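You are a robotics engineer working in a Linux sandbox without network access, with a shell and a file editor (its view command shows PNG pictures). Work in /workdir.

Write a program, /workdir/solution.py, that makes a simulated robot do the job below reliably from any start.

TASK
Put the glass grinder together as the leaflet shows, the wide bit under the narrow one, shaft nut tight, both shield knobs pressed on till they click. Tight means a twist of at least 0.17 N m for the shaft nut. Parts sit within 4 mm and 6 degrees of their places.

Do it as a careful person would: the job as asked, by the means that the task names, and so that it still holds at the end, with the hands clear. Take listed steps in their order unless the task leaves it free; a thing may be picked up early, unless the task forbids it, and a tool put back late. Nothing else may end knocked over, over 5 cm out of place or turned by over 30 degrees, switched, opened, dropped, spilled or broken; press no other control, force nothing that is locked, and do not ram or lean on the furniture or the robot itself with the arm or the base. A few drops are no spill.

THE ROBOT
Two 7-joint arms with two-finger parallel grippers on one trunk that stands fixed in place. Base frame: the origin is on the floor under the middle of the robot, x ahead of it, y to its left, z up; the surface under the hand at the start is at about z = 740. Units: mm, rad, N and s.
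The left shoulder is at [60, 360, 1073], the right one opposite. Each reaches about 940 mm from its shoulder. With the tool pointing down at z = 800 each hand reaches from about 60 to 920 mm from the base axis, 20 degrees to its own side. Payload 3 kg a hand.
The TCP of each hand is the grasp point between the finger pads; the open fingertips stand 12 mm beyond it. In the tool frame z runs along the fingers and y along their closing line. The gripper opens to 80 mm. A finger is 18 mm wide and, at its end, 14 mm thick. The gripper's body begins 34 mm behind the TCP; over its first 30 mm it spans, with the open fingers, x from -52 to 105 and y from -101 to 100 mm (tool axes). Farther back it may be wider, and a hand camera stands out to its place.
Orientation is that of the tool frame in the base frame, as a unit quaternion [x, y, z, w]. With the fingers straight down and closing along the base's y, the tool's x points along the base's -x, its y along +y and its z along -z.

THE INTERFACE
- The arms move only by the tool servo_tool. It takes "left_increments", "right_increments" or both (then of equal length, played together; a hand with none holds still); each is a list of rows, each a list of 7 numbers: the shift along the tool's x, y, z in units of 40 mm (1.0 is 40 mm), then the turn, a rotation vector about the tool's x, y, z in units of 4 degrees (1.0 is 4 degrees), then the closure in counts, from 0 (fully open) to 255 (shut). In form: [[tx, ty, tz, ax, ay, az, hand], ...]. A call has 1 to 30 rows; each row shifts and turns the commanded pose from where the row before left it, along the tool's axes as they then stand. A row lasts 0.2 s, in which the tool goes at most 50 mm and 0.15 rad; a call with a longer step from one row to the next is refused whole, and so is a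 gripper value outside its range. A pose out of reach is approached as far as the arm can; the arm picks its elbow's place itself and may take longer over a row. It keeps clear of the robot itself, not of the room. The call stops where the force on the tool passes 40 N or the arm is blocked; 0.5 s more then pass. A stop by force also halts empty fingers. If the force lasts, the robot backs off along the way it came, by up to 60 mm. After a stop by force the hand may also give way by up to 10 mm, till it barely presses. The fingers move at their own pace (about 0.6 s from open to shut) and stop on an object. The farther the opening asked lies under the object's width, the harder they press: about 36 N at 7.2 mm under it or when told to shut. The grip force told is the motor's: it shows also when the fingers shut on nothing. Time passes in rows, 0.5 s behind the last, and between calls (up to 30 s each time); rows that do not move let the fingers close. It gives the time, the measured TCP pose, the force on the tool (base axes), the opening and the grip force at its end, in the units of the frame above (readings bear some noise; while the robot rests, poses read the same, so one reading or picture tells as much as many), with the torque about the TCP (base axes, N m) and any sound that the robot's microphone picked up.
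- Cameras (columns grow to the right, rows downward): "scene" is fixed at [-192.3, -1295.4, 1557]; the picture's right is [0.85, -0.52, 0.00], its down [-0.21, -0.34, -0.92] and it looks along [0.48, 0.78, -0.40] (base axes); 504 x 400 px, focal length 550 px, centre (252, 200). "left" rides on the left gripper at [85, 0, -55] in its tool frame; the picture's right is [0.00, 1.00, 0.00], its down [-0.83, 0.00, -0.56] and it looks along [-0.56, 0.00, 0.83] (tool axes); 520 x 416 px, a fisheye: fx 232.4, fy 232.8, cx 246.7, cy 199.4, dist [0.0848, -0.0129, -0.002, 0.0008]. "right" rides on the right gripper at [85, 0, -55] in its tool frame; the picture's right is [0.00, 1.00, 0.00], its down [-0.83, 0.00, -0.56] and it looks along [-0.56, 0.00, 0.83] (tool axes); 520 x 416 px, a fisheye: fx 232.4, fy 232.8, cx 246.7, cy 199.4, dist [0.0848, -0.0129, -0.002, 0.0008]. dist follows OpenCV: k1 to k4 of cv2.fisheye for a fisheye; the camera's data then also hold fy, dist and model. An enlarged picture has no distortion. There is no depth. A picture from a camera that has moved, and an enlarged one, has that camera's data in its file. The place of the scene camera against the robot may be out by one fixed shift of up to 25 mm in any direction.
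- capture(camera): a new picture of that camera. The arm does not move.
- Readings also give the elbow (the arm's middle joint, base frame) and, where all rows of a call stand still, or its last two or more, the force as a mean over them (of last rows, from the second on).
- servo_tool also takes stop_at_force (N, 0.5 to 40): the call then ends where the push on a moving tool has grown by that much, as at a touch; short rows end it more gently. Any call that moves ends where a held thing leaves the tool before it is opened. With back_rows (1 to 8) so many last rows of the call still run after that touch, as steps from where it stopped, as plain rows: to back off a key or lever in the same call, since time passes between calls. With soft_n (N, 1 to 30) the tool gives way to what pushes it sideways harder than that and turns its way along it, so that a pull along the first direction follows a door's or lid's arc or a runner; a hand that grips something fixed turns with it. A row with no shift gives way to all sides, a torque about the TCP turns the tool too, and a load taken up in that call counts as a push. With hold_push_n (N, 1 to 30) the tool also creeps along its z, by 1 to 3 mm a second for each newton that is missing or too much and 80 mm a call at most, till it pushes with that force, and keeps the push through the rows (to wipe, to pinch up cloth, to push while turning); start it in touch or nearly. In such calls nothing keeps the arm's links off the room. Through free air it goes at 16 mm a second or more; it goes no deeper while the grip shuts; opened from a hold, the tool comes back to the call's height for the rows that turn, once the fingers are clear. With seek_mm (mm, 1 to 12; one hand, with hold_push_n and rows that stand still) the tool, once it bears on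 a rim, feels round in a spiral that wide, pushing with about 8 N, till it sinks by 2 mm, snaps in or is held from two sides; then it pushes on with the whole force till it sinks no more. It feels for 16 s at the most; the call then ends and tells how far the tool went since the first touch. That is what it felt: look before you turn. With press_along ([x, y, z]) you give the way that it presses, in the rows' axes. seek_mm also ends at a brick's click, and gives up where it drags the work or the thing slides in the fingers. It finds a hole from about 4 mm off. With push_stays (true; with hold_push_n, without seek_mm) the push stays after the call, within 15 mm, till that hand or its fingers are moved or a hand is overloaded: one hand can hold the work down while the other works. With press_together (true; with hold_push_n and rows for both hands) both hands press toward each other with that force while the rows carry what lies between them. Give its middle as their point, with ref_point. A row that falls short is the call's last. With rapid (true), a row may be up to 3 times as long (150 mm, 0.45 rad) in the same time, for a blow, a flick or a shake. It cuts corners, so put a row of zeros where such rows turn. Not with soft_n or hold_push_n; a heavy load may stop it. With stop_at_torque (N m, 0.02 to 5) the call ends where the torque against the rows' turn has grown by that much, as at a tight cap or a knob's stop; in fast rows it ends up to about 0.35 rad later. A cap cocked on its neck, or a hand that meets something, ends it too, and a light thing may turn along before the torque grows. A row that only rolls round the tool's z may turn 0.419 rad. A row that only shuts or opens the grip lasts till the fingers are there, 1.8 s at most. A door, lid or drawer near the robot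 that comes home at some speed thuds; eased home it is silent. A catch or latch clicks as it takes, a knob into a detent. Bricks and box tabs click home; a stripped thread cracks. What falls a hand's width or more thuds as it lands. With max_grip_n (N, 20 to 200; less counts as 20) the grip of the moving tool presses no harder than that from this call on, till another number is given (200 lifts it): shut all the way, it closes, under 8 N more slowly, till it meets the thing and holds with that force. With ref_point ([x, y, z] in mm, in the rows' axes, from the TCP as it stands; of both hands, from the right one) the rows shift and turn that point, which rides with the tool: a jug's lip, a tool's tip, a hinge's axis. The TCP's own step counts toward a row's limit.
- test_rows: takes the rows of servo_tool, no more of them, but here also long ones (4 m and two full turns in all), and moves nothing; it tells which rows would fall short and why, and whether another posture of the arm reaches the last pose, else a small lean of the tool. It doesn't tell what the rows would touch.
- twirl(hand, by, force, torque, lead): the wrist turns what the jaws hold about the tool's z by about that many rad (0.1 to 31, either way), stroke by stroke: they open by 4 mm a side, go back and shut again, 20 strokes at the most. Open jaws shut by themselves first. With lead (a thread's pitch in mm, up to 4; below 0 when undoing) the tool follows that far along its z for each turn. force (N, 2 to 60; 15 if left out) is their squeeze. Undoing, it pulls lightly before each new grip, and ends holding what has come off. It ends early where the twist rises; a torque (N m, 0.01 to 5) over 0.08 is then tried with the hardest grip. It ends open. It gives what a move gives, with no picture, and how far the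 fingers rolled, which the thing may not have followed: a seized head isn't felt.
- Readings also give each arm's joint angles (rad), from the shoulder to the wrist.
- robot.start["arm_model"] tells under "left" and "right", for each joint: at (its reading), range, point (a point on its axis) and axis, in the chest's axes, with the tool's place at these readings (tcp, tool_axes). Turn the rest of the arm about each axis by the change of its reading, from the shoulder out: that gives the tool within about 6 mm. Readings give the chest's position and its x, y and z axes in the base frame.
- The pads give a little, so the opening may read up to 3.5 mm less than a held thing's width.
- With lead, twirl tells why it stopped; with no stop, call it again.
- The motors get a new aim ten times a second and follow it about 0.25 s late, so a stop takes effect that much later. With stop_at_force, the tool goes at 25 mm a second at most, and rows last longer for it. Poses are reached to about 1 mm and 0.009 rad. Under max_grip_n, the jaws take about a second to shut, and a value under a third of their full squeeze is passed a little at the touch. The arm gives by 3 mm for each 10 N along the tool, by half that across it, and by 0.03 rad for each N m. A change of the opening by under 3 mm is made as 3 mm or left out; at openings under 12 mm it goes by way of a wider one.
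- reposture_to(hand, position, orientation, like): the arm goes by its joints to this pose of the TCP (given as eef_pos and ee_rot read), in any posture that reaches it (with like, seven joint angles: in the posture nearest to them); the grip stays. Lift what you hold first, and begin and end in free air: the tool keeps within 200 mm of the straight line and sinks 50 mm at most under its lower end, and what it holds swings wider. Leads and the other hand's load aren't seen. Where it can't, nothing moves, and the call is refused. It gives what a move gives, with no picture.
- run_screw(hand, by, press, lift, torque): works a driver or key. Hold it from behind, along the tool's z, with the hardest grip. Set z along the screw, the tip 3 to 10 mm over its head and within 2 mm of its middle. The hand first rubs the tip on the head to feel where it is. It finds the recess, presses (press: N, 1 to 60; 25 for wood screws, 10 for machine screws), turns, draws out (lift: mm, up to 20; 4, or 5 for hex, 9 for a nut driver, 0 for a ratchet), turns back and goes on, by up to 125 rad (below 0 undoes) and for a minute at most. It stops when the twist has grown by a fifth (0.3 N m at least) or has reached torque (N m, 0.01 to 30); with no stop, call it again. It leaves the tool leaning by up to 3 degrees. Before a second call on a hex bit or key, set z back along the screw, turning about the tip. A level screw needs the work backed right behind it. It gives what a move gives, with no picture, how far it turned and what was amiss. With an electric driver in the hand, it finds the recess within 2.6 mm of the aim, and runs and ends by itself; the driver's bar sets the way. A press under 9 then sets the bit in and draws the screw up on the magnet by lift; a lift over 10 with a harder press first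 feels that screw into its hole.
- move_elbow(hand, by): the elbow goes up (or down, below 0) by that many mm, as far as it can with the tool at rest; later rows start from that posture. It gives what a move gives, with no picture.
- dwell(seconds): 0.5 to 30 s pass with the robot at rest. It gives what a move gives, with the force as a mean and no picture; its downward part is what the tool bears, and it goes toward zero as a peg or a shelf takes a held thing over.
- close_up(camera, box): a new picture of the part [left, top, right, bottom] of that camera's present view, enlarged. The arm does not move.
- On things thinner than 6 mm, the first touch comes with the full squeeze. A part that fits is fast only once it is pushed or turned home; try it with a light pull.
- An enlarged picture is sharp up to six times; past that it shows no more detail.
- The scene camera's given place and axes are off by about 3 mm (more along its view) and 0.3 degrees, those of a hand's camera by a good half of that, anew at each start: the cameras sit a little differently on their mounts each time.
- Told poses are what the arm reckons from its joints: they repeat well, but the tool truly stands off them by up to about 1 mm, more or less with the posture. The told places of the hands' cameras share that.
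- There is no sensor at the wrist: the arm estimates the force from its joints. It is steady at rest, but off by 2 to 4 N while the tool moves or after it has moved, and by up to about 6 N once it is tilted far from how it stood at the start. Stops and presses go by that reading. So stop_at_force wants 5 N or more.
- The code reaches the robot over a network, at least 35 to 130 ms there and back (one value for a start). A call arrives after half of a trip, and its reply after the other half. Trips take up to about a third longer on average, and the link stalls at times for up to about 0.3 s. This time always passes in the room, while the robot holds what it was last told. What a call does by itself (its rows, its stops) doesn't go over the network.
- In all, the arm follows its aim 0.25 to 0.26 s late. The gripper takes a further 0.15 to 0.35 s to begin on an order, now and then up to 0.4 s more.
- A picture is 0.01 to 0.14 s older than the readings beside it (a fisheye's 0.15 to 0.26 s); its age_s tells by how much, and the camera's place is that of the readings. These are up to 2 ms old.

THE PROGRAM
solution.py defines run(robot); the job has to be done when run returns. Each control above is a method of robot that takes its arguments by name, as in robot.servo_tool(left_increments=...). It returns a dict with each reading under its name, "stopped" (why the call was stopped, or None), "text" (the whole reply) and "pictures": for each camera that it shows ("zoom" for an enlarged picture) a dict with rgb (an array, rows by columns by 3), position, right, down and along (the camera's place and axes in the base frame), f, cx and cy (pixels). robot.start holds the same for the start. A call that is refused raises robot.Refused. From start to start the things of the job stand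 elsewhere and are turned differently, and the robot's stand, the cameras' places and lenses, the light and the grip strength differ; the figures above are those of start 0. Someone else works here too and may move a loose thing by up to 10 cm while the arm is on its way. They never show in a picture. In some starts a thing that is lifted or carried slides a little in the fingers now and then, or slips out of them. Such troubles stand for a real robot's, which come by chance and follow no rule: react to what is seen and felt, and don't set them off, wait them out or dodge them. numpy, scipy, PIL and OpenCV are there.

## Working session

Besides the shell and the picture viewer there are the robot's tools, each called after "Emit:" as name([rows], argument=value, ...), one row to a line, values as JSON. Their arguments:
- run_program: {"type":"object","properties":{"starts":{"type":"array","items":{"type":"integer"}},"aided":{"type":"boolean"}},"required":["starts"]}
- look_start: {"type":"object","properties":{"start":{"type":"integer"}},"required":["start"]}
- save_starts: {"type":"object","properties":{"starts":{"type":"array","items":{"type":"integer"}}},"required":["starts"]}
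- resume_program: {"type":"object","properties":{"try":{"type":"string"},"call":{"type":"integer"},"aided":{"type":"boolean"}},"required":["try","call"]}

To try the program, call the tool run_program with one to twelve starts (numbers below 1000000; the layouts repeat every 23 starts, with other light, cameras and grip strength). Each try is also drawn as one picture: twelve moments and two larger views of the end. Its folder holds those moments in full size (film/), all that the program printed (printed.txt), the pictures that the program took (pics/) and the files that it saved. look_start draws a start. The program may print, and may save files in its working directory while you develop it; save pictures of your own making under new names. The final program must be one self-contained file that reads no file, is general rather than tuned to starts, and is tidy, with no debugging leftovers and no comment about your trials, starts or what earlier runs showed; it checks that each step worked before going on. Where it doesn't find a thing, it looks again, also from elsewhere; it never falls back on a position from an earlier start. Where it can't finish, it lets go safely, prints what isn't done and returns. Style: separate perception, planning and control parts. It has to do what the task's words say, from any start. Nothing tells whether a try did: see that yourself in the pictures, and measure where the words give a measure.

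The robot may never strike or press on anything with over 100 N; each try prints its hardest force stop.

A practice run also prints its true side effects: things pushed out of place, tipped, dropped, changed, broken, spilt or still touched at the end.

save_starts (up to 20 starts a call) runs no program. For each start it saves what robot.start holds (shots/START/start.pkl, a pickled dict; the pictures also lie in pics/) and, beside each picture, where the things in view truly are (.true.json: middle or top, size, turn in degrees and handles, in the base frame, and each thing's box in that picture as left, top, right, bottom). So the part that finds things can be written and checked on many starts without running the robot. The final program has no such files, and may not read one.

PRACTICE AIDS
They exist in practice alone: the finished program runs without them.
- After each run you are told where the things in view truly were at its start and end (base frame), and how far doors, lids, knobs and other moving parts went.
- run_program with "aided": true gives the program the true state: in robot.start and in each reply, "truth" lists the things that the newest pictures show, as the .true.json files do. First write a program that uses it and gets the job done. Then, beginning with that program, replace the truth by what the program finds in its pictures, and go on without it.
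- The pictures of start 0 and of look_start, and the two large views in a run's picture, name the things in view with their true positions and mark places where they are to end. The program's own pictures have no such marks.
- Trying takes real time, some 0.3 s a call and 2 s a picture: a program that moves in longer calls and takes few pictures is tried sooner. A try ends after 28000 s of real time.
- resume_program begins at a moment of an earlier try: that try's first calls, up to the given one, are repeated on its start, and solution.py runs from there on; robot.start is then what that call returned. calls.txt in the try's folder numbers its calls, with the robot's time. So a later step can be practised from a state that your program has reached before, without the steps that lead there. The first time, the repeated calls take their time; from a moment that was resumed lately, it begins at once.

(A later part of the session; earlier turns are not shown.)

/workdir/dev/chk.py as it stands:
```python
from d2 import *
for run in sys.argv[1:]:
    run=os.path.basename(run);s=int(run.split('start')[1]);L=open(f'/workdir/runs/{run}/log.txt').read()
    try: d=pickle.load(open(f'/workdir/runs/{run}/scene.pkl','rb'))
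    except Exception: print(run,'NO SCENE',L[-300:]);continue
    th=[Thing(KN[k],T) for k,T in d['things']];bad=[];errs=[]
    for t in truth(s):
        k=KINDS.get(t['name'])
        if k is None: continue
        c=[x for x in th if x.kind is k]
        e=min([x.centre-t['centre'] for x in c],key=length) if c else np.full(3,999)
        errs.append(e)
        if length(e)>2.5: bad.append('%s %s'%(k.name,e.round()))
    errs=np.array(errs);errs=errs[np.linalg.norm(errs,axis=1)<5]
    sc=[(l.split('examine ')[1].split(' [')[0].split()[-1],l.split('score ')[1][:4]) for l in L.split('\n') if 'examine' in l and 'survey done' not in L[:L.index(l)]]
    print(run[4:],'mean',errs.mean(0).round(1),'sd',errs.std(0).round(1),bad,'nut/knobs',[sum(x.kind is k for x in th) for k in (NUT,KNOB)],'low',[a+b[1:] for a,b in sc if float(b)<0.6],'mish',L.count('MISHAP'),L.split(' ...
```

Emit:
run_program(starts=[2,9,11,12,13,14,15,16,17,18,19,20], aided=true)

```text
start 2: the program ran to its end; ended at 346 s after 207 calls; force stops 0; side effects: none; picture: runs/036_start2/film.png
truly, at the start (base frame, mm): grinder housing middle [649.0, 250.0, 815.0], turned -91.0 degrees; water tray middle [533.0, 495.0, 755.0], turned -26.0 degrees; work grid middle [717.0, 532.0, 748.0], turned 6.0 degrees; work grid middle [897.0, 616.0, 748.0], turned 120.0 degrees; shaft seal middle [800.0, 170.0, 744.0], turned -42.0 degrees; wide grinding bit middle [486.0, 219.0, 752.0], turned 160.0 degrees; narrow grinding bit middle [591.0, 96.0, 748.0], turned 4.0 degrees; wick sponge middle [486.0, -147.0, 761.0], turned 61.0 degrees; filler block middle [729.0, -166.0, 752.0], turned -36.0 degrees; straight fence middle [733.0, -209.0, 752.0], turned 179.0 degrees; wide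 splash guard middle [897.0, -128.0, 794.0], turned -4.0 degrees; narrow splash guard middle [903.0, -38.0, 794.0], turned -4.0 degrees; shield post middle [675.0, -80.0, 818.0], turned -90.0 degrees; narrow splash guard middle [900.0, -83.0, 794.0], turned -4.0 degrees; shield post middle [675.0, -135.0, 818.0], turned -90.0 degrees; eye shield middle [659.0, 722.0, 750.0], turned -29.0 degrees
truly, at the end (base frame, mm): grinder housing middle [649.0, 250.0, 815.0], turned -91.0 degrees; water tray middle [533.0, 495.0, 755.0], turned -26.0 degrees; work grid middle [717.0, 532.0, 748.0], turned 6.0 degrees; work grid middle [897.0, 616.0, 748.0], turned 120.0 degrees; wide grinding bit middle [486.0, 219.0, 752.0], turned 160.0 degrees; narrow grinding bit middle [591.0, 96.0, 748.0], turned 4.0 degrees; wick sponge middle [486.0, -147.0, 761.0], turned 61.0 degrees; filler block middle [729.0, -166.0, 752.0], turned -36.0 degrees; straight fence middle [733.0, -209.0, 752.0], turned 179.0 degrees; wide splash guard middle [897.0, -128.0, 794.0], turned -4.0 degrees; narrow splash guard middle [903.0, -38.0, 794.0], turned -4.0 degrees; shield post middle [675.0, -80.0, 818.0], turned -90.0 degrees; narrow splash guard middle [900.0, -83.0, 794.0], turned -4.0 degrees; shield post middle [675.0, -135.0, 818.0], turned -90.0 degrees; eye shield middle [659.0, 722.0, 750.0], turned -29.0 degrees; shaft nut middle [393.0, 107.0, 746.0], turned -42.0 degrees

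start 9: the program ran to its end; ended at 354 s after 221 calls; force stops 0; side effects: none; picture: runs/036_start9/film.png
truly, at the start (base frame, mm): grinder housing middle [654.0, 295.0, 815.0], turned -90.0 degrees; water tray middle [544.0, 540.0, 755.0], turned -178.0 degrees; work grid middle [714.0, 560.0, 748.0], turned 14.0 degrees; work grid middle [892.0, 617.0, 748.0], turned -5.0 degrees; shaft seal middle [785.0, 248.0, 744.0], turned -106.0 degrees; wide grinding bit middle [533.0, -1.0, 766.0], turned -113.0 degrees; narrow grinding bit middle [796.0, 167.0, 750.0], turned -94.0 degrees; wick sponge middle [510.0, -141.0, 761.0], turned 31.0 degrees; filler block middle [518.0, 287.0, 752.0], turned 78.0 degrees; straight fence middle [498.0, 137.0, 760.0], turned -14.0 degrees; wide splash guard middle [848.0, -100.0, 794.0], turned 9.0 degrees; narrow splash guard middle [834.0, -11.0, 794.0], turned 9.0 degrees; shield post middle [636.0, 5.0, 818.0], turned -88.0 degrees; narrow splash guard middle [841.0, -55.0, 794.0], turned 9.0 degrees; shield post middle [638.0, -50.0, 818.0], turned -88.0 degrees; eye shield middle [673.0, 774.0, 750.0], turned 161.0 degrees
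truly, at the end (base frame, mm): grinder housing middle [654.0, 295.0, 815.0], turned -90.0 degrees; water tray middle [544.0, 540.0, 755.0], turned -178.0 degrees; work grid middle [714.0, 560.0, 748.0], turned 14.0 degrees; work grid middle [892.0, 617.0, 748.0], turned -5.0 degrees; shaft seal middle [785.0, 248.0, 744.0], turned -106.0 degrees; wide grinding bit middle [533.0, -1.0, 766.0], turned -113.0 degrees; narrow grinding bit middle [796.0, 167.0, 750.0], turned -94.0 degrees; wick sponge middle [510.0, -141.0, 761.0], turned 31.0 degrees; filler block middle [518.0, 287.0, 752.0], turned 78.0 degrees; straight fence middle [498.0, 137.0, 760.0], turned -14.0 degrees; wide splash guard middle [848.0, -100.0, 794.0], turned 9.0 degrees; narrow splash guard middle [834.0, -11.0, 794.0], turned 9.0 degrees; shield post middle [636.0, 5.0, 818.0], turned -88.0 degrees; narrow splash guard middle [841.0, -55.0, 794.0], turned 9.0 degrees; shield post middle [638.0, -50.0, 818.0], turned -88.0 degrees; eye shield middle [673.0, 774.0, 750.0], turned 161.0 degrees

start 11: the program ran to its end; ended at 367 s after 230 calls; force stops 0; side effects: none; picture: runs/036_start11/film.png
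truly, at the start (base frame, mm): grinder housing middle [594.0, 211.0, 815.0], turned -10.0 degrees; water tray middle [562.0, 441.0, 755.0], turned -86.0 degrees; work grid middle [730.0, 465.0, 748.0], turned 5.0 degrees; work grid middle [922.0, 511.0, 748.0], turned -155.0 degrees; shaft seal middle [777.0, 99.0, 744.0], turned -1.0 degrees; wide grinding bit middle [734.0, -236.0, 752.0], turned 170.0 degrees; narrow grinding bit middle [693.0, -136.0, 750.0], turned -168.0 degrees; wick sponge middle [800.0, -20.0, 761.0], turned -3.0 degrees; filler block middle [818.0, -265.0, 752.0], turned -155.0 degrees; straight fence middle [451.0, -140.0, 746.0], turned -19.0 degrees; wide splash guard middle [851.0, -194.0, 794.0], turned 3.0 degrees; narrow splash guard middle [846.0, -104.0, 794.0], turned 3.0 degrees; shield post middle [654.0, -132.0, 818.0], turned -85.0 degrees; narrow splash guard middle [848.0, -149.0, 794.0], turned 3.0 degrees; shield post middle [659.0, -187.0, 818.0], turned -85.0 degrees; eye shield middle [658.0, 662.0, 750.0], turned -21.0 degrees
truly, at the end (base frame, mm): grinder housing middle [594.0, 211.0, 815.0], turned -10.0 degrees; water tray middle [562.0, 441.0, 755.0], turned -86.0 degrees; work grid middle [730.0, 465.0, 748.0], turned 5.0 degrees; work grid middle [922.0, 511.0, 748.0], turned -155.0 degrees; shaft seal middle [777.0, 99.0, 744.0], turned -1.0 degrees; wide grinding bit middle [734.0, -236.0, 752.0], turned 170.0 degrees; narrow grinding bit middle [693.0, -136.0, 750.0], turned -168.0 degrees; wick sponge middle [800.0, -20.0, 761.0], turned -3.0 degrees; filler block middle [818.0, -265.0, 752.0], turned -155.0 degrees; straight fence middle [451.0, -140.0, 746.0], turned -19.0 degrees; wide splash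 guard middle [851.0, -194.0, 794.0], turned 3.0 degrees; narrow splash guard middle [846.0, -104.0, 794.0], turned 3.0 degrees; shield post middle [654.0, -132.0, 818.0], turned -85.0 degrees; narrow splash guard middle [848.0, -149.0, 794.0], turned 3.0 degrees; shield post middle [659.0, -187.0, 818.0], turned -85.0 degrees; eye shield middle [658.0, 662.0, 750.0], turned -21.0 degrees

start 12: the program ran to its end; ended at 373 s after 225 calls; force stops 0; side effects: none; picture: runs/036_start12/film.png
truly, at the start (base frame, mm): grinder housing middle [680.0, 299.0, 815.0], turned -3.0 degrees; water tray middle [520.0, 545.0, 755.0], turned 14.0 degrees; work grid middle [708.0, 499.0, 748.0], turned -13.0 degrees; work grid middle [901.0, 581.0, 748.0], turned -153.0 degrees; shaft seal middle [604.0, -12.0, 758.0], turned 84.0 degrees; wide grinding bit middle [728.0, 87.0, 752.0], turned -19.0 degrees; narrow grinding bit middle [522.0, 263.0, 750.0], turned -8.0 degrees; wick sponge middle [508.0, -92.0, 761.0], turned -127.0 degrees; filler block middle [653.0, -156.0, 752.0], turned 170.0 degrees; straight fence middle [878.0, -154.0, 752.0], turned 18.0 degrees; wide splash guard middle [822.0, -85.0, 794.0], turned 6.0 degrees; narrow splash guard middle [812.0, 5.0, 794.0], turned 6.0 degrees; shield post middle [675.0, -30.0, 818.0], turned -90.0 degrees; narrow splash guard middle [817.0, -40.0, 794.0], turned 6.0 degrees; shield post middle [675.0, -85.0, 818.0], turned -90.0 degrees; eye shield middle [597.0, 756.0, 750.0], turned 164.0 degrees
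truly, at the end (base frame, mm): grinder housing middle [680.0, 299.0, 815.0], turned -3.0 degrees; water tray middle [520.0, 545.0, 755.0], turned 14.0 degrees; work grid middle [708.0, 499.0, 748.0], turned -13.0 degrees; work grid middle [901.0, 581.0, 748.0], turned -153.0 degrees; shaft seal middle [604.0, -12.0, 758.0], turned 84.0 degrees; wide grinding bit middle [728.0, 87.0, 752.0], turned -19.0 degrees; narrow grinding bit middle [522.0, 263.0, 750.0], turned -8.0 degrees; wick sponge middle [508.0, -92.0, 761.0], turned -127.0 degrees; filler block middle [653.0, -156.0, 752.0], turned 170.0 degrees; straight fence middle [878.0, -154.0, 752.0], turned 18.0 degrees; wide splash guard middle [822.0, -85.0, 794.0], turned 6.0 degrees; narrow splash guard middle [812.0, 5.0, 794.0], turned 6.0 degrees; shield post middle [675.0, -30.0, 818.0], turned -90.0 degrees; narrow splash guard middle [817.0, -40.0, 794.0], turned 6.0 degrees; shield post middle [675.0, -85.0, 818.0], turned -90.0 degrees; eye shield middle [597.0, 756.0, 750.0], turned 164.0 degrees

start 13: the program ran to its end; ended at 383 s after 237 calls; force stops 0; side effects: none; picture: runs/036_start13/film.png
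truly, at the start (base frame, mm): grinder housing middle [655.0, 80.0, 815.0], turned -90.0 degrees; water tray middle [560.0, 326.0, 755.0], turned -153.0 degrees; work grid middle [768.0, 333.0, 748.0], turned 6.0 degrees; work grid middle [896.0, 396.0, 748.0], turned -2.0 degrees; shaft seal middle [452.0, -5.0, 744.0], turned 107.0 degrees; wide grinding bit middle [649.0, -324.0, 752.0], turned 153.0 degrees; narrow grinding bit middle [574.0, -362.0, 750.0], turned -96.0 degrees; wick sponge middle [796.0, 117.0, 761.0], turned 53.0 degrees; filler block middle [650.0, -63.0, 752.0], turned 86.0 degrees; straight fence middle [490.0, -296.0, 754.0], turned 179.0 degrees; wide splash guard middle [828.0, -315.0, 794.0], turned -19.0 degrees; narrow splash guard middle [857.0, -230.0, 794.0], turned -19.0 degrees; shield post middle [675.0, -230.0, 818.0], turned -90.0 degrees; narrow splash guard middle [842.0, -272.0, 794.0], turned -19.0 degrees; shield post middle [675.0, -285.0, 818.0], turned -90.0 degrees; eye shield middle [785.0, 581.0, 750.0], turned 23.0 degrees
truly, at the end (base frame, mm): grinder housing middle [655.0, 80.0, 815.0], turned -90.0 degrees; water tray middle [560.0, 326.0, 755.0], turned -153.0 degrees; work grid middle [768.0, 333.0, 748.0], turned 6.0 degrees; work grid middle [896.0, 396.0, 748.0], turned -2.0 degrees; shaft seal middle [452.0, -5.0, 744.0], turned 107.0 degrees; wide grinding bit middle [649.0, -324.0, 752.0], turned 153.0 degrees; narrow grinding bit middle [574.0, -362.0, 750.0], turned -96.0 degrees; wick sponge middle [796.0, 117.0, 761.0], turned 53.0 degrees; filler block middle [650.0, -63.0, 752.0], turned 86.0 degrees; straight fence middle [490.0, -296.0, 754.0], turned 179.0 degrees; wide splash guard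 middle [828.0, -315.0, 794.0], turned -19.0 degrees; narrow splash guard middle [857.0, -230.0, 794.0], turned -19.0 degrees; shield post middle [675.0, -230.0, 818.0], turned -90.0 degrees; narrow splash guard middle [842.0, -272.0, 794.0], turned -19.0 degrees; shield post middle [675.0, -285.0, 818.0], turned -90.0 degrees; eye shield middle [785.0, 581.0, 750.0], turned 23.0 degrees

start 14: the program ran to its end; ended at 339 s after 213 calls; force stops 0; side effects: none; picture: runs/036_start14/film.png
truly, at the start (base frame, mm): grinder housing middle [625.0, 191.0, 815.0], turned 91.0 degrees; water tray middle [565.0, 461.0, 755.0], turned -84.0 degrees; work grid middle [726.0, 422.0, 748.0], turned 5.0 degrees; work grid middle [822.0, 580.0, 748.0], turned -74.0 degrees; shaft seal middle [427.0, -55.0, 744.0], turned -139.0 degrees; wide grinding bit middle [841.0, -249.0, 752.0], turned -167.0 degrees; narrow grinding bit middle [509.0, -144.0, 750.0], turned 135.0 degrees; wick sponge middle [485.0, 10.0, 761.0], turned 99.0 degrees; filler block middle [770.0, 210.0, 752.0], turned 20.0 degrees; straight fence middle [745.0, 2.0, 746.0], turned -95.0 degrees; wide splash guard middle [821.0, -186.0, 794.0], turned -5.0 degrees; narrow splash guard middle [829.0, -97.0, 794.0], turned -5.0 degrees; shield post middle [689.0, -120.0, 818.0], turned -90.0 degrees; narrow splash guard middle [825.0, -141.0, 794.0], turned -5.0 degrees; shield post middle [689.0, -175.0, 818.0], turned -90.0 degrees; eye shield middle [564.0, 659.0, 750.0], turned -16.0 degrees
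truly, at the end (base frame, mm): grinder housing middle [625.0, 191.0, 815.0], turned 91.0 degrees; water tray middle [565.0, 461.0, 755.0], turned -84.0 degrees; work grid middle [726.0, 422.0, 748.0], turned 5.0 degrees; work grid middle [822.0, 580.0, 748.0], turned -74.0 degrees; shaft seal middle [427.0, -55.0, 744.0], turned -139.0 degrees; wide grinding bit middle [841.0, -249.0, 752.0], turned -167.0 degrees; narrow grinding bit middle [509.0, -144.0, 750.0], turned 135.0 degrees; wick sponge middle [485.0, 10.0, 761.0], turned 99.0 degrees; filler block middle [770.0, 210.0, 752.0], turned 20.0 degrees; straight fence middle [745.0, 2.0, 746.0], turned -95.0 degrees; wide splash guard middle [821.0, -186.0, 794.0], turned -5.0 degrees; narrow splash guard middle [829.0, -97.0, 794.0], turned -5.0 degrees; shield post middle [689.0, -120.0, 818.0], turned -90.0 degrees; narrow splash guard middle [825.0, -141.0, 794.0], turned -5.0 degrees; shield post middle [689.0, -175.0, 818.0], turned -90.0 degrees; eye shield middle [564.0, 659.0, 750.0], turned -16.0 degrees

start 15: the program ran to its end; ended at 370 s after 221 calls; force stops 0; side effects: none; picture: runs/036_start15/film.png
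truly, at the start (base frame, mm): grinder housing middle [677.0, 188.0, 815.0], turned -92.0 degrees; water tray middle [543.0, 444.0, 755.0], turned -118.0 degrees; work grid middle [759.0, 472.0, 748.0], turned -16.0 degrees; work grid middle [917.0, 541.0, 748.0], turned -88.0 degrees; shaft seal middle [457.0, 131.0, 744.0], turned 121.0 degrees; wide grinding bit middle [750.0, 21.0, 752.0], turned 158.0 degrees; narrow grinding bit middle [804.0, -50.0, 750.0], turned -78.0 degrees; wick sponge middle [622.0, 46.0, 762.0], turned 95.0 degrees; filler block middle [860.0, -239.0, 752.0], turned 180.0 degrees; straight fence middle [477.0, 27.0, 752.0], turned -61.0 degrees; wide splash guard middle [829.0, -186.0, 794.0], turned 2.0 degrees; narrow splash guard middle [826.0, -96.0, 794.0], turned 2.0 degrees; shield post middle [675.0, -130.0, 818.0], turned -90.0 degrees; narrow splash guard middle [827.0, -141.0, 794.0], turned 2.0 degrees; shield post middle [675.0, -185.0, 818.0], turned -90.0 degrees; eye shield middle [602.0, 656.0, 750.0], turned 11.0 degrees
truly, at the end (base frame, mm): grinder housing middle [677.0, 188.0, 815.0], turned -92.0 degrees; water tray middle [543.0, 444.0, 755.0], turned -118.0 degrees; work grid middle [759.0, 472.0, 748.0], turned -16.0 degrees; work grid middle [917.0, 541.0, 748.0], turned -88.0 degrees; shaft seal middle [457.0, 131.0, 744.0], turned 121.0 degrees; wide grinding bit middle [750.0, 21.0, 752.0], turned 158.0 degrees; narrow grinding bit middle [804.0, -50.0, 750.0], turned -78.0 degrees; wick sponge middle [622.0, 46.0, 762.0], turned 95.0 degrees; filler block middle [860.0, -239.0, 752.0], turned 180.0 degrees; straight fence middle [477.0, 27.0, 752.0], turned -61.0 degrees; wide splash guard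 middle [829.0, -186.0, 794.0], turned 2.0 degrees; narrow splash guard middle [826.0, -96.0, 794.0], turned 2.0 degrees; shield post middle [675.0, -130.0, 818.0], turned -90.0 degrees; narrow splash guard middle [827.0, -141.0, 794.0], turned 2.0 degrees; shield post middle [675.0, -185.0, 818.0], turned -90.0 degrees; eye shield middle [602.0, 656.0, 750.0], turned 11.0 degrees

start 16: the program ran to its end; ended at 323 s after 207 calls; force stops 0; side effects: none; picture: runs/036_start16/film.png
truly, at the start (base frame, mm): grinder housing middle [622.0, 182.0, 815.0], turned -89.0 degrees; water tray middle [503.0, 450.0, 755.0], turned -136.0 degrees; work grid middle [735.0, 459.0, 748.0], turned -156.0 degrees; work grid middle [902.0, 557.0, 748.0], turned 36.0 degrees; shaft seal middle [781.0, -267.0, 744.0], turned -63.0 degrees; wide grinding bit middle [495.0, -218.0, 752.0], turned -22.0 degrees; narrow grinding bit middle [735.0, 34.0, 750.0], turned 78.0 degrees; wick sponge middle [495.0, 139.0, 761.0], turned -45.0 degrees; filler block middle [901.0, -148.0, 752.0], turned 81.0 degrees; straight fence middle [649.0, -283.0, 752.0], turned 109.0 degrees; wide splash guard middle [815.0, -183.0, 794.0], turned 0.0 degrees; narrow splash guard middle [815.0, -93.0, 794.0], turned 0.0 degrees; shield post middle [659.0, -128.0, 818.0], turned -89.0 degrees; narrow splash guard middle [815.0, -138.0, 794.0], turned 0.0 degrees; shield post middle [661.0, -183.0, 818.0], turned -89.0 degrees; eye shield middle [643.0, 696.0, 750.0], turned -160.0 degrees
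truly, at the end (base frame, mm): grinder housing middle [622.0, 182.0, 815.0], turned -89.0 degrees; water tray middle [503.0, 450.0, 755.0], turned -136.0 degrees; work grid middle [735.0, 459.0, 748.0], turned -156.0 degrees; work grid middle [902.0, 557.0, 748.0], turned 36.0 degrees; shaft seal middle [781.0, -267.0, 744.0], turned -63.0 degrees; wide grinding bit middle [495.0, -218.0, 752.0], turned -22.0 degrees; narrow grinding bit middle [735.0, 34.0, 750.0], turned 78.0 degrees; wick sponge middle [495.0, 139.0, 761.0], turned -45.0 degrees; filler block middle [901.0, -148.0, 752.0], turned 81.0 degrees; straight fence middle [649.0, -283.0, 752.0], turned 109.0 degrees; wide splash guard middle [815.0, -183.0, 794.0], turned 0.0 degrees; narrow splash guard middle [815.0, -93.0, 794.0], turned 0.0 degrees; shield post middle [659.0, -128.0, 818.0], turned -89.0 degrees; narrow splash guard middle [815.0, -138.0, 794.0], turned 0.0 degrees; shield post middle [661.0, -183.0, 818.0], turned -89.0 degrees; eye shield middle [643.0, 696.0, 750.0], turned -160.0 degrees

start 17: the program ran to its end; ended at 376 s after 233 calls; force stops 0; side effects: none; picture: runs/036_start17/film.png
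truly, at the start (base frame, mm): grinder housing middle [679.0, 234.0, 815.0], turned 159.0 degrees; water tray middle [555.0, 496.0, 755.0], turned 173.0 degrees; work grid middle [762.0, 470.0, 748.0], turned -6.0 degrees; work grid middle [902.0, 635.0, 748.0], turned -176.0 degrees; shaft seal middle [625.0, -316.0, 744.0], turned 41.0 degrees; wide grinding bit middle [486.0, -201.0, 752.0], turned -168.0 degrees; narrow grinding bit middle [624.0, -229.0, 750.0], turned -26.0 degrees; wick sponge middle [737.0, 27.0, 761.0], turned -9.0 degrees; filler block middle [531.0, 11.0, 766.0], turned 37.0 degrees; straight fence middle [492.0, 138.0, 752.0], turned 72.0 degrees; wide splash guard middle [842.0, -196.0, 794.0], turned -14.0 degrees; narrow splash guard middle [863.0, -108.0, 794.0], turned -14.0 degrees; shield post middle [675.0, -130.0, 818.0], turned -90.0 degrees; narrow splash guard middle [852.0, -152.0, 794.0], turned -14.0 degrees; shield post middle [675.0, -185.0, 818.0], turned -90.0 degrees; eye shield middle [606.0, 648.0, 750.0], turned -174.0 degrees
truly, at the end (base frame, mm): grinder housing middle [679.0, 234.0, 815.0], turned 159.0 degrees; water tray middle [555.0, 496.0, 755.0], turned 173.0 degrees; work grid middle [762.0, 470.0, 748.0], turned -6.0 degrees; work grid middle [902.0, 635.0, 748.0], turned -176.0 degrees; shaft seal middle [625.0, -316.0, 744.0], turned 41.0 degrees; wide grinding bit middle [486.0, -201.0, 752.0], turned -168.0 degrees; narrow grinding bit middle [624.0, -229.0, 750.0], turned -26.0 degrees; wick sponge middle [737.0, 27.0, 761.0], turned -9.0 degrees; filler block middle [531.0, 11.0, 766.0], turned 37.0 degrees; straight fence middle [492.0, 138.0, 752.0], turned 72.0 degrees; wide splash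 guard middle [842.0, -196.0, 794.0], turned -14.0 degrees; narrow splash guard middle [863.0, -108.0, 794.0], turned -14.0 degrees; shield post middle [675.0, -130.0, 818.0], turned -90.0 degrees; narrow splash guard middle [852.0, -152.0, 794.0], turned -14.0 degrees; shield post middle [675.0, -185.0, 818.0], turned -90.0 degrees; eye shield middle [606.0, 648.0, 750.0], turned -174.0 degrees

start 18: the program ran to its end; ended at 359 s after 220 calls; force stops 0; side effects: none; picture: runs/036_start18/film.png
truly, at the start (base frame, mm): grinder housing middle [664.0, 184.0, 815.0], turned -88.0 degrees; water tray middle [565.0, 447.0, 755.0], turned -11.0 degrees; work grid middle [768.0, 468.0, 748.0], turned 20.0 degrees; work grid middle [850.0, 673.0, 748.0], turned 176.0 degrees; shaft seal middle [571.0, 31.0, 751.0], turned -173.0 degrees; wide grinding bit middle [527.0, -163.0, 766.0], turned -94.0 degrees; narrow grinding bit middle [614.0, -238.0, 750.0], turned 68.0 degrees; wick sponge middle [516.0, 122.0, 761.0], turned -24.0 degrees; filler block middle [492.0, 18.0, 752.0], turned 34.0 degrees; straight fence middle [747.0, 13.0, 754.0], turned -159.0 degrees; wide splash guard middle [873.0, -192.0, 794.0], turned 15.0 degrees; narrow splash guard middle [850.0, -105.0, 794.0], turned 15.0 degrees; shield post middle [675.0, -130.0, 818.0], turned -90.0 degrees; narrow splash guard middle [862.0, -149.0, 794.0], turned 15.0 degrees; shield post middle [675.0, -185.0, 818.0], turned -90.0 degrees; eye shield middle [477.0, 629.0, 750.0], turned 11.0 degrees
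truly, at the end (base frame, mm): grinder housing middle [664.0, 184.0, 815.0], turned -88.0 degrees; water tray middle [565.0, 447.0, 755.0], turned -11.0 degrees; work grid middle [768.0, 468.0, 748.0], turned 20.0 degrees; work grid middle [850.0, 673.0, 748.0], turned 176.0 degrees; shaft seal middle [571.0, 31.0, 751.0], turned -173.0 degrees; wide grinding bit middle [527.0, -163.0, 766.0], turned -94.0 degrees; narrow grinding bit middle [614.0, -238.0, 750.0], turned 68.0 degrees; wick sponge middle [516.0, 122.0, 761.0], turned -24.0 degrees; filler block middle [492.0, 18.0, 752.0], turned 34.0 degrees; straight fence middle [747.0, 13.0, 754.0], turned -159.0 degrees; wide splash guard middle [873.0, -192.0, 794.0], turned 15.0 degrees; narrow splash guard middle [850.0, -105.0, 794.0], turned 15.0 degrees; shield post middle [675.0, -130.0, 818.0], turned -90.0 degrees; narrow splash guard middle [862.0, -149.0, 794.0], turned 15.0 degrees; shield post middle [675.0, -185.0, 818.0], turned -90.0 degrees; eye shield middle [477.0, 629.0, 750.0], turned 11.0 degrees

start 19: the program ran to its end; ended at 357 s after 225 calls; force stops 0; side effects: none; picture: runs/036_start19/film.png
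truly, at the start (base frame, mm): grinder housing middle [542.0, 91.0, 815.0], turned 9.0 degrees; water tray middle [554.0, 352.0, 755.0], turned 45.0 degrees; work grid middle [747.0, 395.0, 748.0], turned -10.0 degrees; work grid middle [885.0, 382.0, 748.0], turned -2.0 degrees; shaft seal middle [433.0, -285.0, 744.0], turned 171.0 degrees; wide grinding bit middle [723.0, -42.0, 752.0], turned -96.0 degrees; narrow grinding bit middle [689.0, -345.0, 750.0], turned -147.0 degrees; wick sponge middle [468.0, -165.0, 761.0], turned 90.0 degrees; filler block middle [810.0, -356.0, 752.0], turned -62.0 degrees; straight fence middle [593.0, -370.0, 746.0], turned -108.0 degrees; wide splash guard middle [895.0, -293.0, 794.0], turned 10.0 degrees; narrow splash guard middle [880.0, -204.0, 794.0], turned 10.0 degrees; shield post middle [675.0, -230.0, 818.0], turned -90.0 degrees; narrow splash guard middle [888.0, -248.0, 794.0], turned 10.0 degrees; shield post middle [675.0, -285.0, 818.0], turned -90.0 degrees; eye shield middle [737.0, 569.0, 750.0], turned -14.0 degrees
truly, at the end (base frame, mm): grinder housing middle [542.0, 91.0, 815.0], turned 9.0 degrees; water tray middle [554.0, 352.0, 755.0], turned 45.0 degrees; work grid middle [747.0, 395.0, 748.0], turned -10.0 degrees; work grid middle [885.0, 382.0, 748.0], turned -2.0 degrees; shaft seal middle [433.0, -285.0, 744.0], turned 171.0 degrees; wide grinding bit middle [723.0, -42.0, 752.0], turned -96.0 degrees; narrow grinding bit middle [689.0, -345.0, 750.0], turned -147.0 degrees; wick sponge middle [468.0, -165.0, 761.0], turned 90.0 degrees; filler block middle [810.0, -356.0, 752.0], turned -62.0 degrees; straight fence middle [593.0, -370.0, 746.0], turned -108.0 degrees; wide splash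 guard middle [895.0, -293.0, 794.0], turned 10.0 degrees; narrow splash guard middle [880.0, -204.0, 794.0], turned 10.0 degrees; shield post middle [675.0, -230.0, 818.0], turned -90.0 degrees; narrow splash guard middle [888.0, -248.0, 794.0], turned 10.0 degrees; shield post middle [675.0, -285.0, 818.0], turned -90.0 degrees; eye shield middle [737.0, 569.0, 750.0], turned -14.0 degrees

start 20: the program ran to its end; ended at 343 s after 215 calls; force stops 0; side effects: none; picture: runs/036_start20/film.png
truly, at the start (base frame, mm): grinder housing middle [548.0, 49.0, 815.0], turned 172.0 degrees; water tray middle [515.0, 326.0, 755.0], turned 174.0 degrees; work grid middle [758.0, 298.0, 748.0], turned -20.0 degrees; work grid middle [901.0, 513.0, 748.0], turned 143.0 degrees; shaft seal middle [747.0, -99.0, 744.0], turned 104.0 degrees; wide grinding bit middle [649.0, -350.0, 752.0], turned -48.0 degrees; narrow grinding bit middle [563.0, -329.0, 748.0], turned 2.0 degrees; wick sponge middle [774.0, 75.0, 761.0], turned 37.0 degrees; filler block middle [583.0, -381.0, 752.0], turned 83.0 degrees; straight fence middle [498.0, -200.0, 752.0], turned 70.0 degrees; wide splash guard middle [805.0, -286.0, 794.0], turned 0.0 degrees; narrow splash guard middle [804.0, -196.0, 794.0], turned 0.0 degrees; shield post middle [675.0, -230.0, 818.0], turned -90.0 degrees; narrow splash guard middle [805.0, -241.0, 794.0], turned 0.0 degrees; shield post middle [675.0, -285.0, 818.0], turned -90.0 degrees; eye shield middle [666.0, 614.0, 750.0], turned 0.0 degrees
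truly, at the end (base frame, mm): grinder housing middle [548.0, 49.0, 815.0], turned 172.0 degrees; water tray middle [515.0, 326.0, 755.0], turned 174.0 degrees; work grid middle [758.0, 298.0, 748.0], turned -20.0 degrees; work grid middle [901.0, 513.0, 748.0], turned 143.0 degrees; shaft seal middle [747.0, -99.0, 744.0], turned 104.0 degrees; wide grinding bit middle [649.0, -350.0, 752.0], turned -48.0 degrees; narrow grinding bit middle [563.0, -329.0, 748.0], turned 2.0 degrees; wick sponge middle [774.0, 75.0, 761.0], turned 37.0 degrees; filler block middle [583.0, -381.0, 752.0], turned 83.0 degrees; straight fence middle [498.0, -200.0, 752.0], turned 70.0 degrees; wide splash guard middle [805.0, -286.0, 794.0], turned 0.0 degrees; narrow splash guard middle [804.0, -196.0, 794.0], turned 0.0 degrees; shield post middle [675.0, -230.0, 818.0], turned -90.0 degrees; narrow splash guard middle [805.0, -241.0, 794.0], turned 0.0 degrees; shield post middle [675.0, -285.0, 818.0], turned -90.0 degrees; eye shield middle [666.0, 614.0, 750.0], turned 0.0 degrees
```

```bash
cd /workdir; ls; ls src dev runs | head -150; wc -l src/*.py
```

```text
dev
lay.py
lay2.py
pics
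runs
shots
solution.py
src
start0
dev:
ba.py
ba2.py
build.py
chk.py
crop.py
d2.py
data.py
e1.py
e2.py
e3.py
e4.py
e5.py
e6.py
e7.py
e8.py
e9.py
fit1.py
fit2.py
geom_old.py
last.sh
lg.sh
lib0.py
lib1.py
log.py
mk.sh
mont.py
pm.py
pmodels.py
res.sh
sh.sh
sim.py
sub.py
t10.py
t11.py
t12.py
t13.py
t14.py
t15.py
t16.py
t17.py
t18.py
t19.py
t2.py
t20.py
t21.py
t22.py
t23.py
t24.py
t25.py
t26.py
t27.py
t28.py
t3.py
t4.py
t5.py
t6.py
t7.py
t8.py
t9.py
t_kin.py
tri.py

runs:
003_start0
004_start0
005_start0
006_start0
007_start0
008_start0
009_start0
010_start0
010_start1
010_start10
010_start11
010_start2
010_start3
010_start4
010_start5
010_start6
010_start7
010_start8
010_start9
011_start0
011_start5
012_start0
012_start1
012_start13
012_start15
012_start2
012_start3
012_start7
012_start8
013_start0
014_start0
015_start0
016_start0
017_start0
018_start0
019_start0
020_start0
021_start0
022_start0
023_start0
024_start0
025_start0
026_start0
027_start0
028_start0
029_start0
030_start12
030_start16
030_start4
031_start1
031_start12
031_start16
031_start2
031_start3
031_start4
032_start0
032_start1
032_start10
032_start11
032_start2
032_start3
032_start5
032_start6
032_start7
032_start8
032_start9
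033_start10
034_start0
034_start4
034_start7
035_start4
036_start11
036_start12
036_start13
036_start14
036_start15
036_start16
036_start17
036_start18
036_start19
036_start2
036_start20
036_start9

src:
control.py
   189 src/control.py
   309 src/geom.py
   113 src/handle.py
   221 src/job.py
   139 src/kin.py
   302 src/parts.py
   346 src/plan.py
   170 src/scout.py
   139 src/space.py
   211 src/survey.py
   371 src/vision.py
  2510 total
```

```bash
cd /workdir/dev; python3 chk.py ../runs/036_* 2>&1 | cut -c1-250 | head -120; nproc; free -g
```

```text
start11 mean [ 0.2 -0.3  0.3] sd [0.3 0.4 0.8] [] nut/knobs [1, 2] low ['shield.33', 'bit.00'] mish 0 cpu 18 real 260 mem 197
start12 mean [-0.1  0.7  0.2] sd [0.5 0.4 0.6] [] nut/knobs [1, 2] low ['shield.52', 'shield.27'] mish 0 cpu 19 real 275 mem 196
start13 mean [-0.3  0.4  0.7] sd [0.7 0.3 0.7] ['fence [999 999 999]'] nut/knobs [1, 2] low ['shield.39', 'fence.00', 'fence.09', 'fence.08', 'fence.11'] mish 0 cpu 21 real 281 mem 196
start14 mean [-0.2  0.  -0. ] sd [0.4 0.4 0.6] [] nut/knobs [1, 2] low [] mish 0 cpu 15 real 241 mem 196
start15 mean [ 0.6 -0.2  0.6] sd [0.7 0.5 0.8] [] nut/knobs [1, 2] low ['bit.00'] mish 0 cpu 19 real 264 mem 196
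start16 mean [-0.   0.3 -0.6] sd [0.7 0.5 0.7] [] nut/knobs [1, 2] low [] mish 0 cpu 15 real 224 mem 196
start17 mean [-0.1  0.4  0.6] sd [0.4 0.3 0.7] [] nut/knobs [1, 2] low ['bit.00', 'bit.00'] mish 0 cpu 17 real 258 mem 192
start18 mean [0.1 0.5 1. ] sd [0.5 0.5 0.5] [] nut/knobs [1, 2] low [] mish 0 cpu 16 real 248 mem 196
start19 mean [-0.1 -0.   0.8] sd [0.5 0.3 0.5] [] nut/knobs [1, 2] low ['shield.59'] mish 0 cpu 17 real 260 mem 192
start2 mean [-0.1  0.6  0.6] sd [0.8 0.6 0.7] [] nut/knobs [1, 2] low [] mish 0 cpu 15 real 242 mem 192
start20 mean [-0.   0.3  0.7] sd [0.4 0.3 0.5] [] nut/knobs [1, 2] low [] mish 0 cpu 14 real 235 mem 192
start9 mean [-0.1  0.3  0.3] sd [0.4 0.3 0.6] [] nut/knobs [1, 2] low ['shield.44'] mish 0 cpu 19 real 253 mem 195
2
               total        used        free      shared  buff/cache   available
Mem:               3           0           3           0           0           3
Swap:              0           0           0
```

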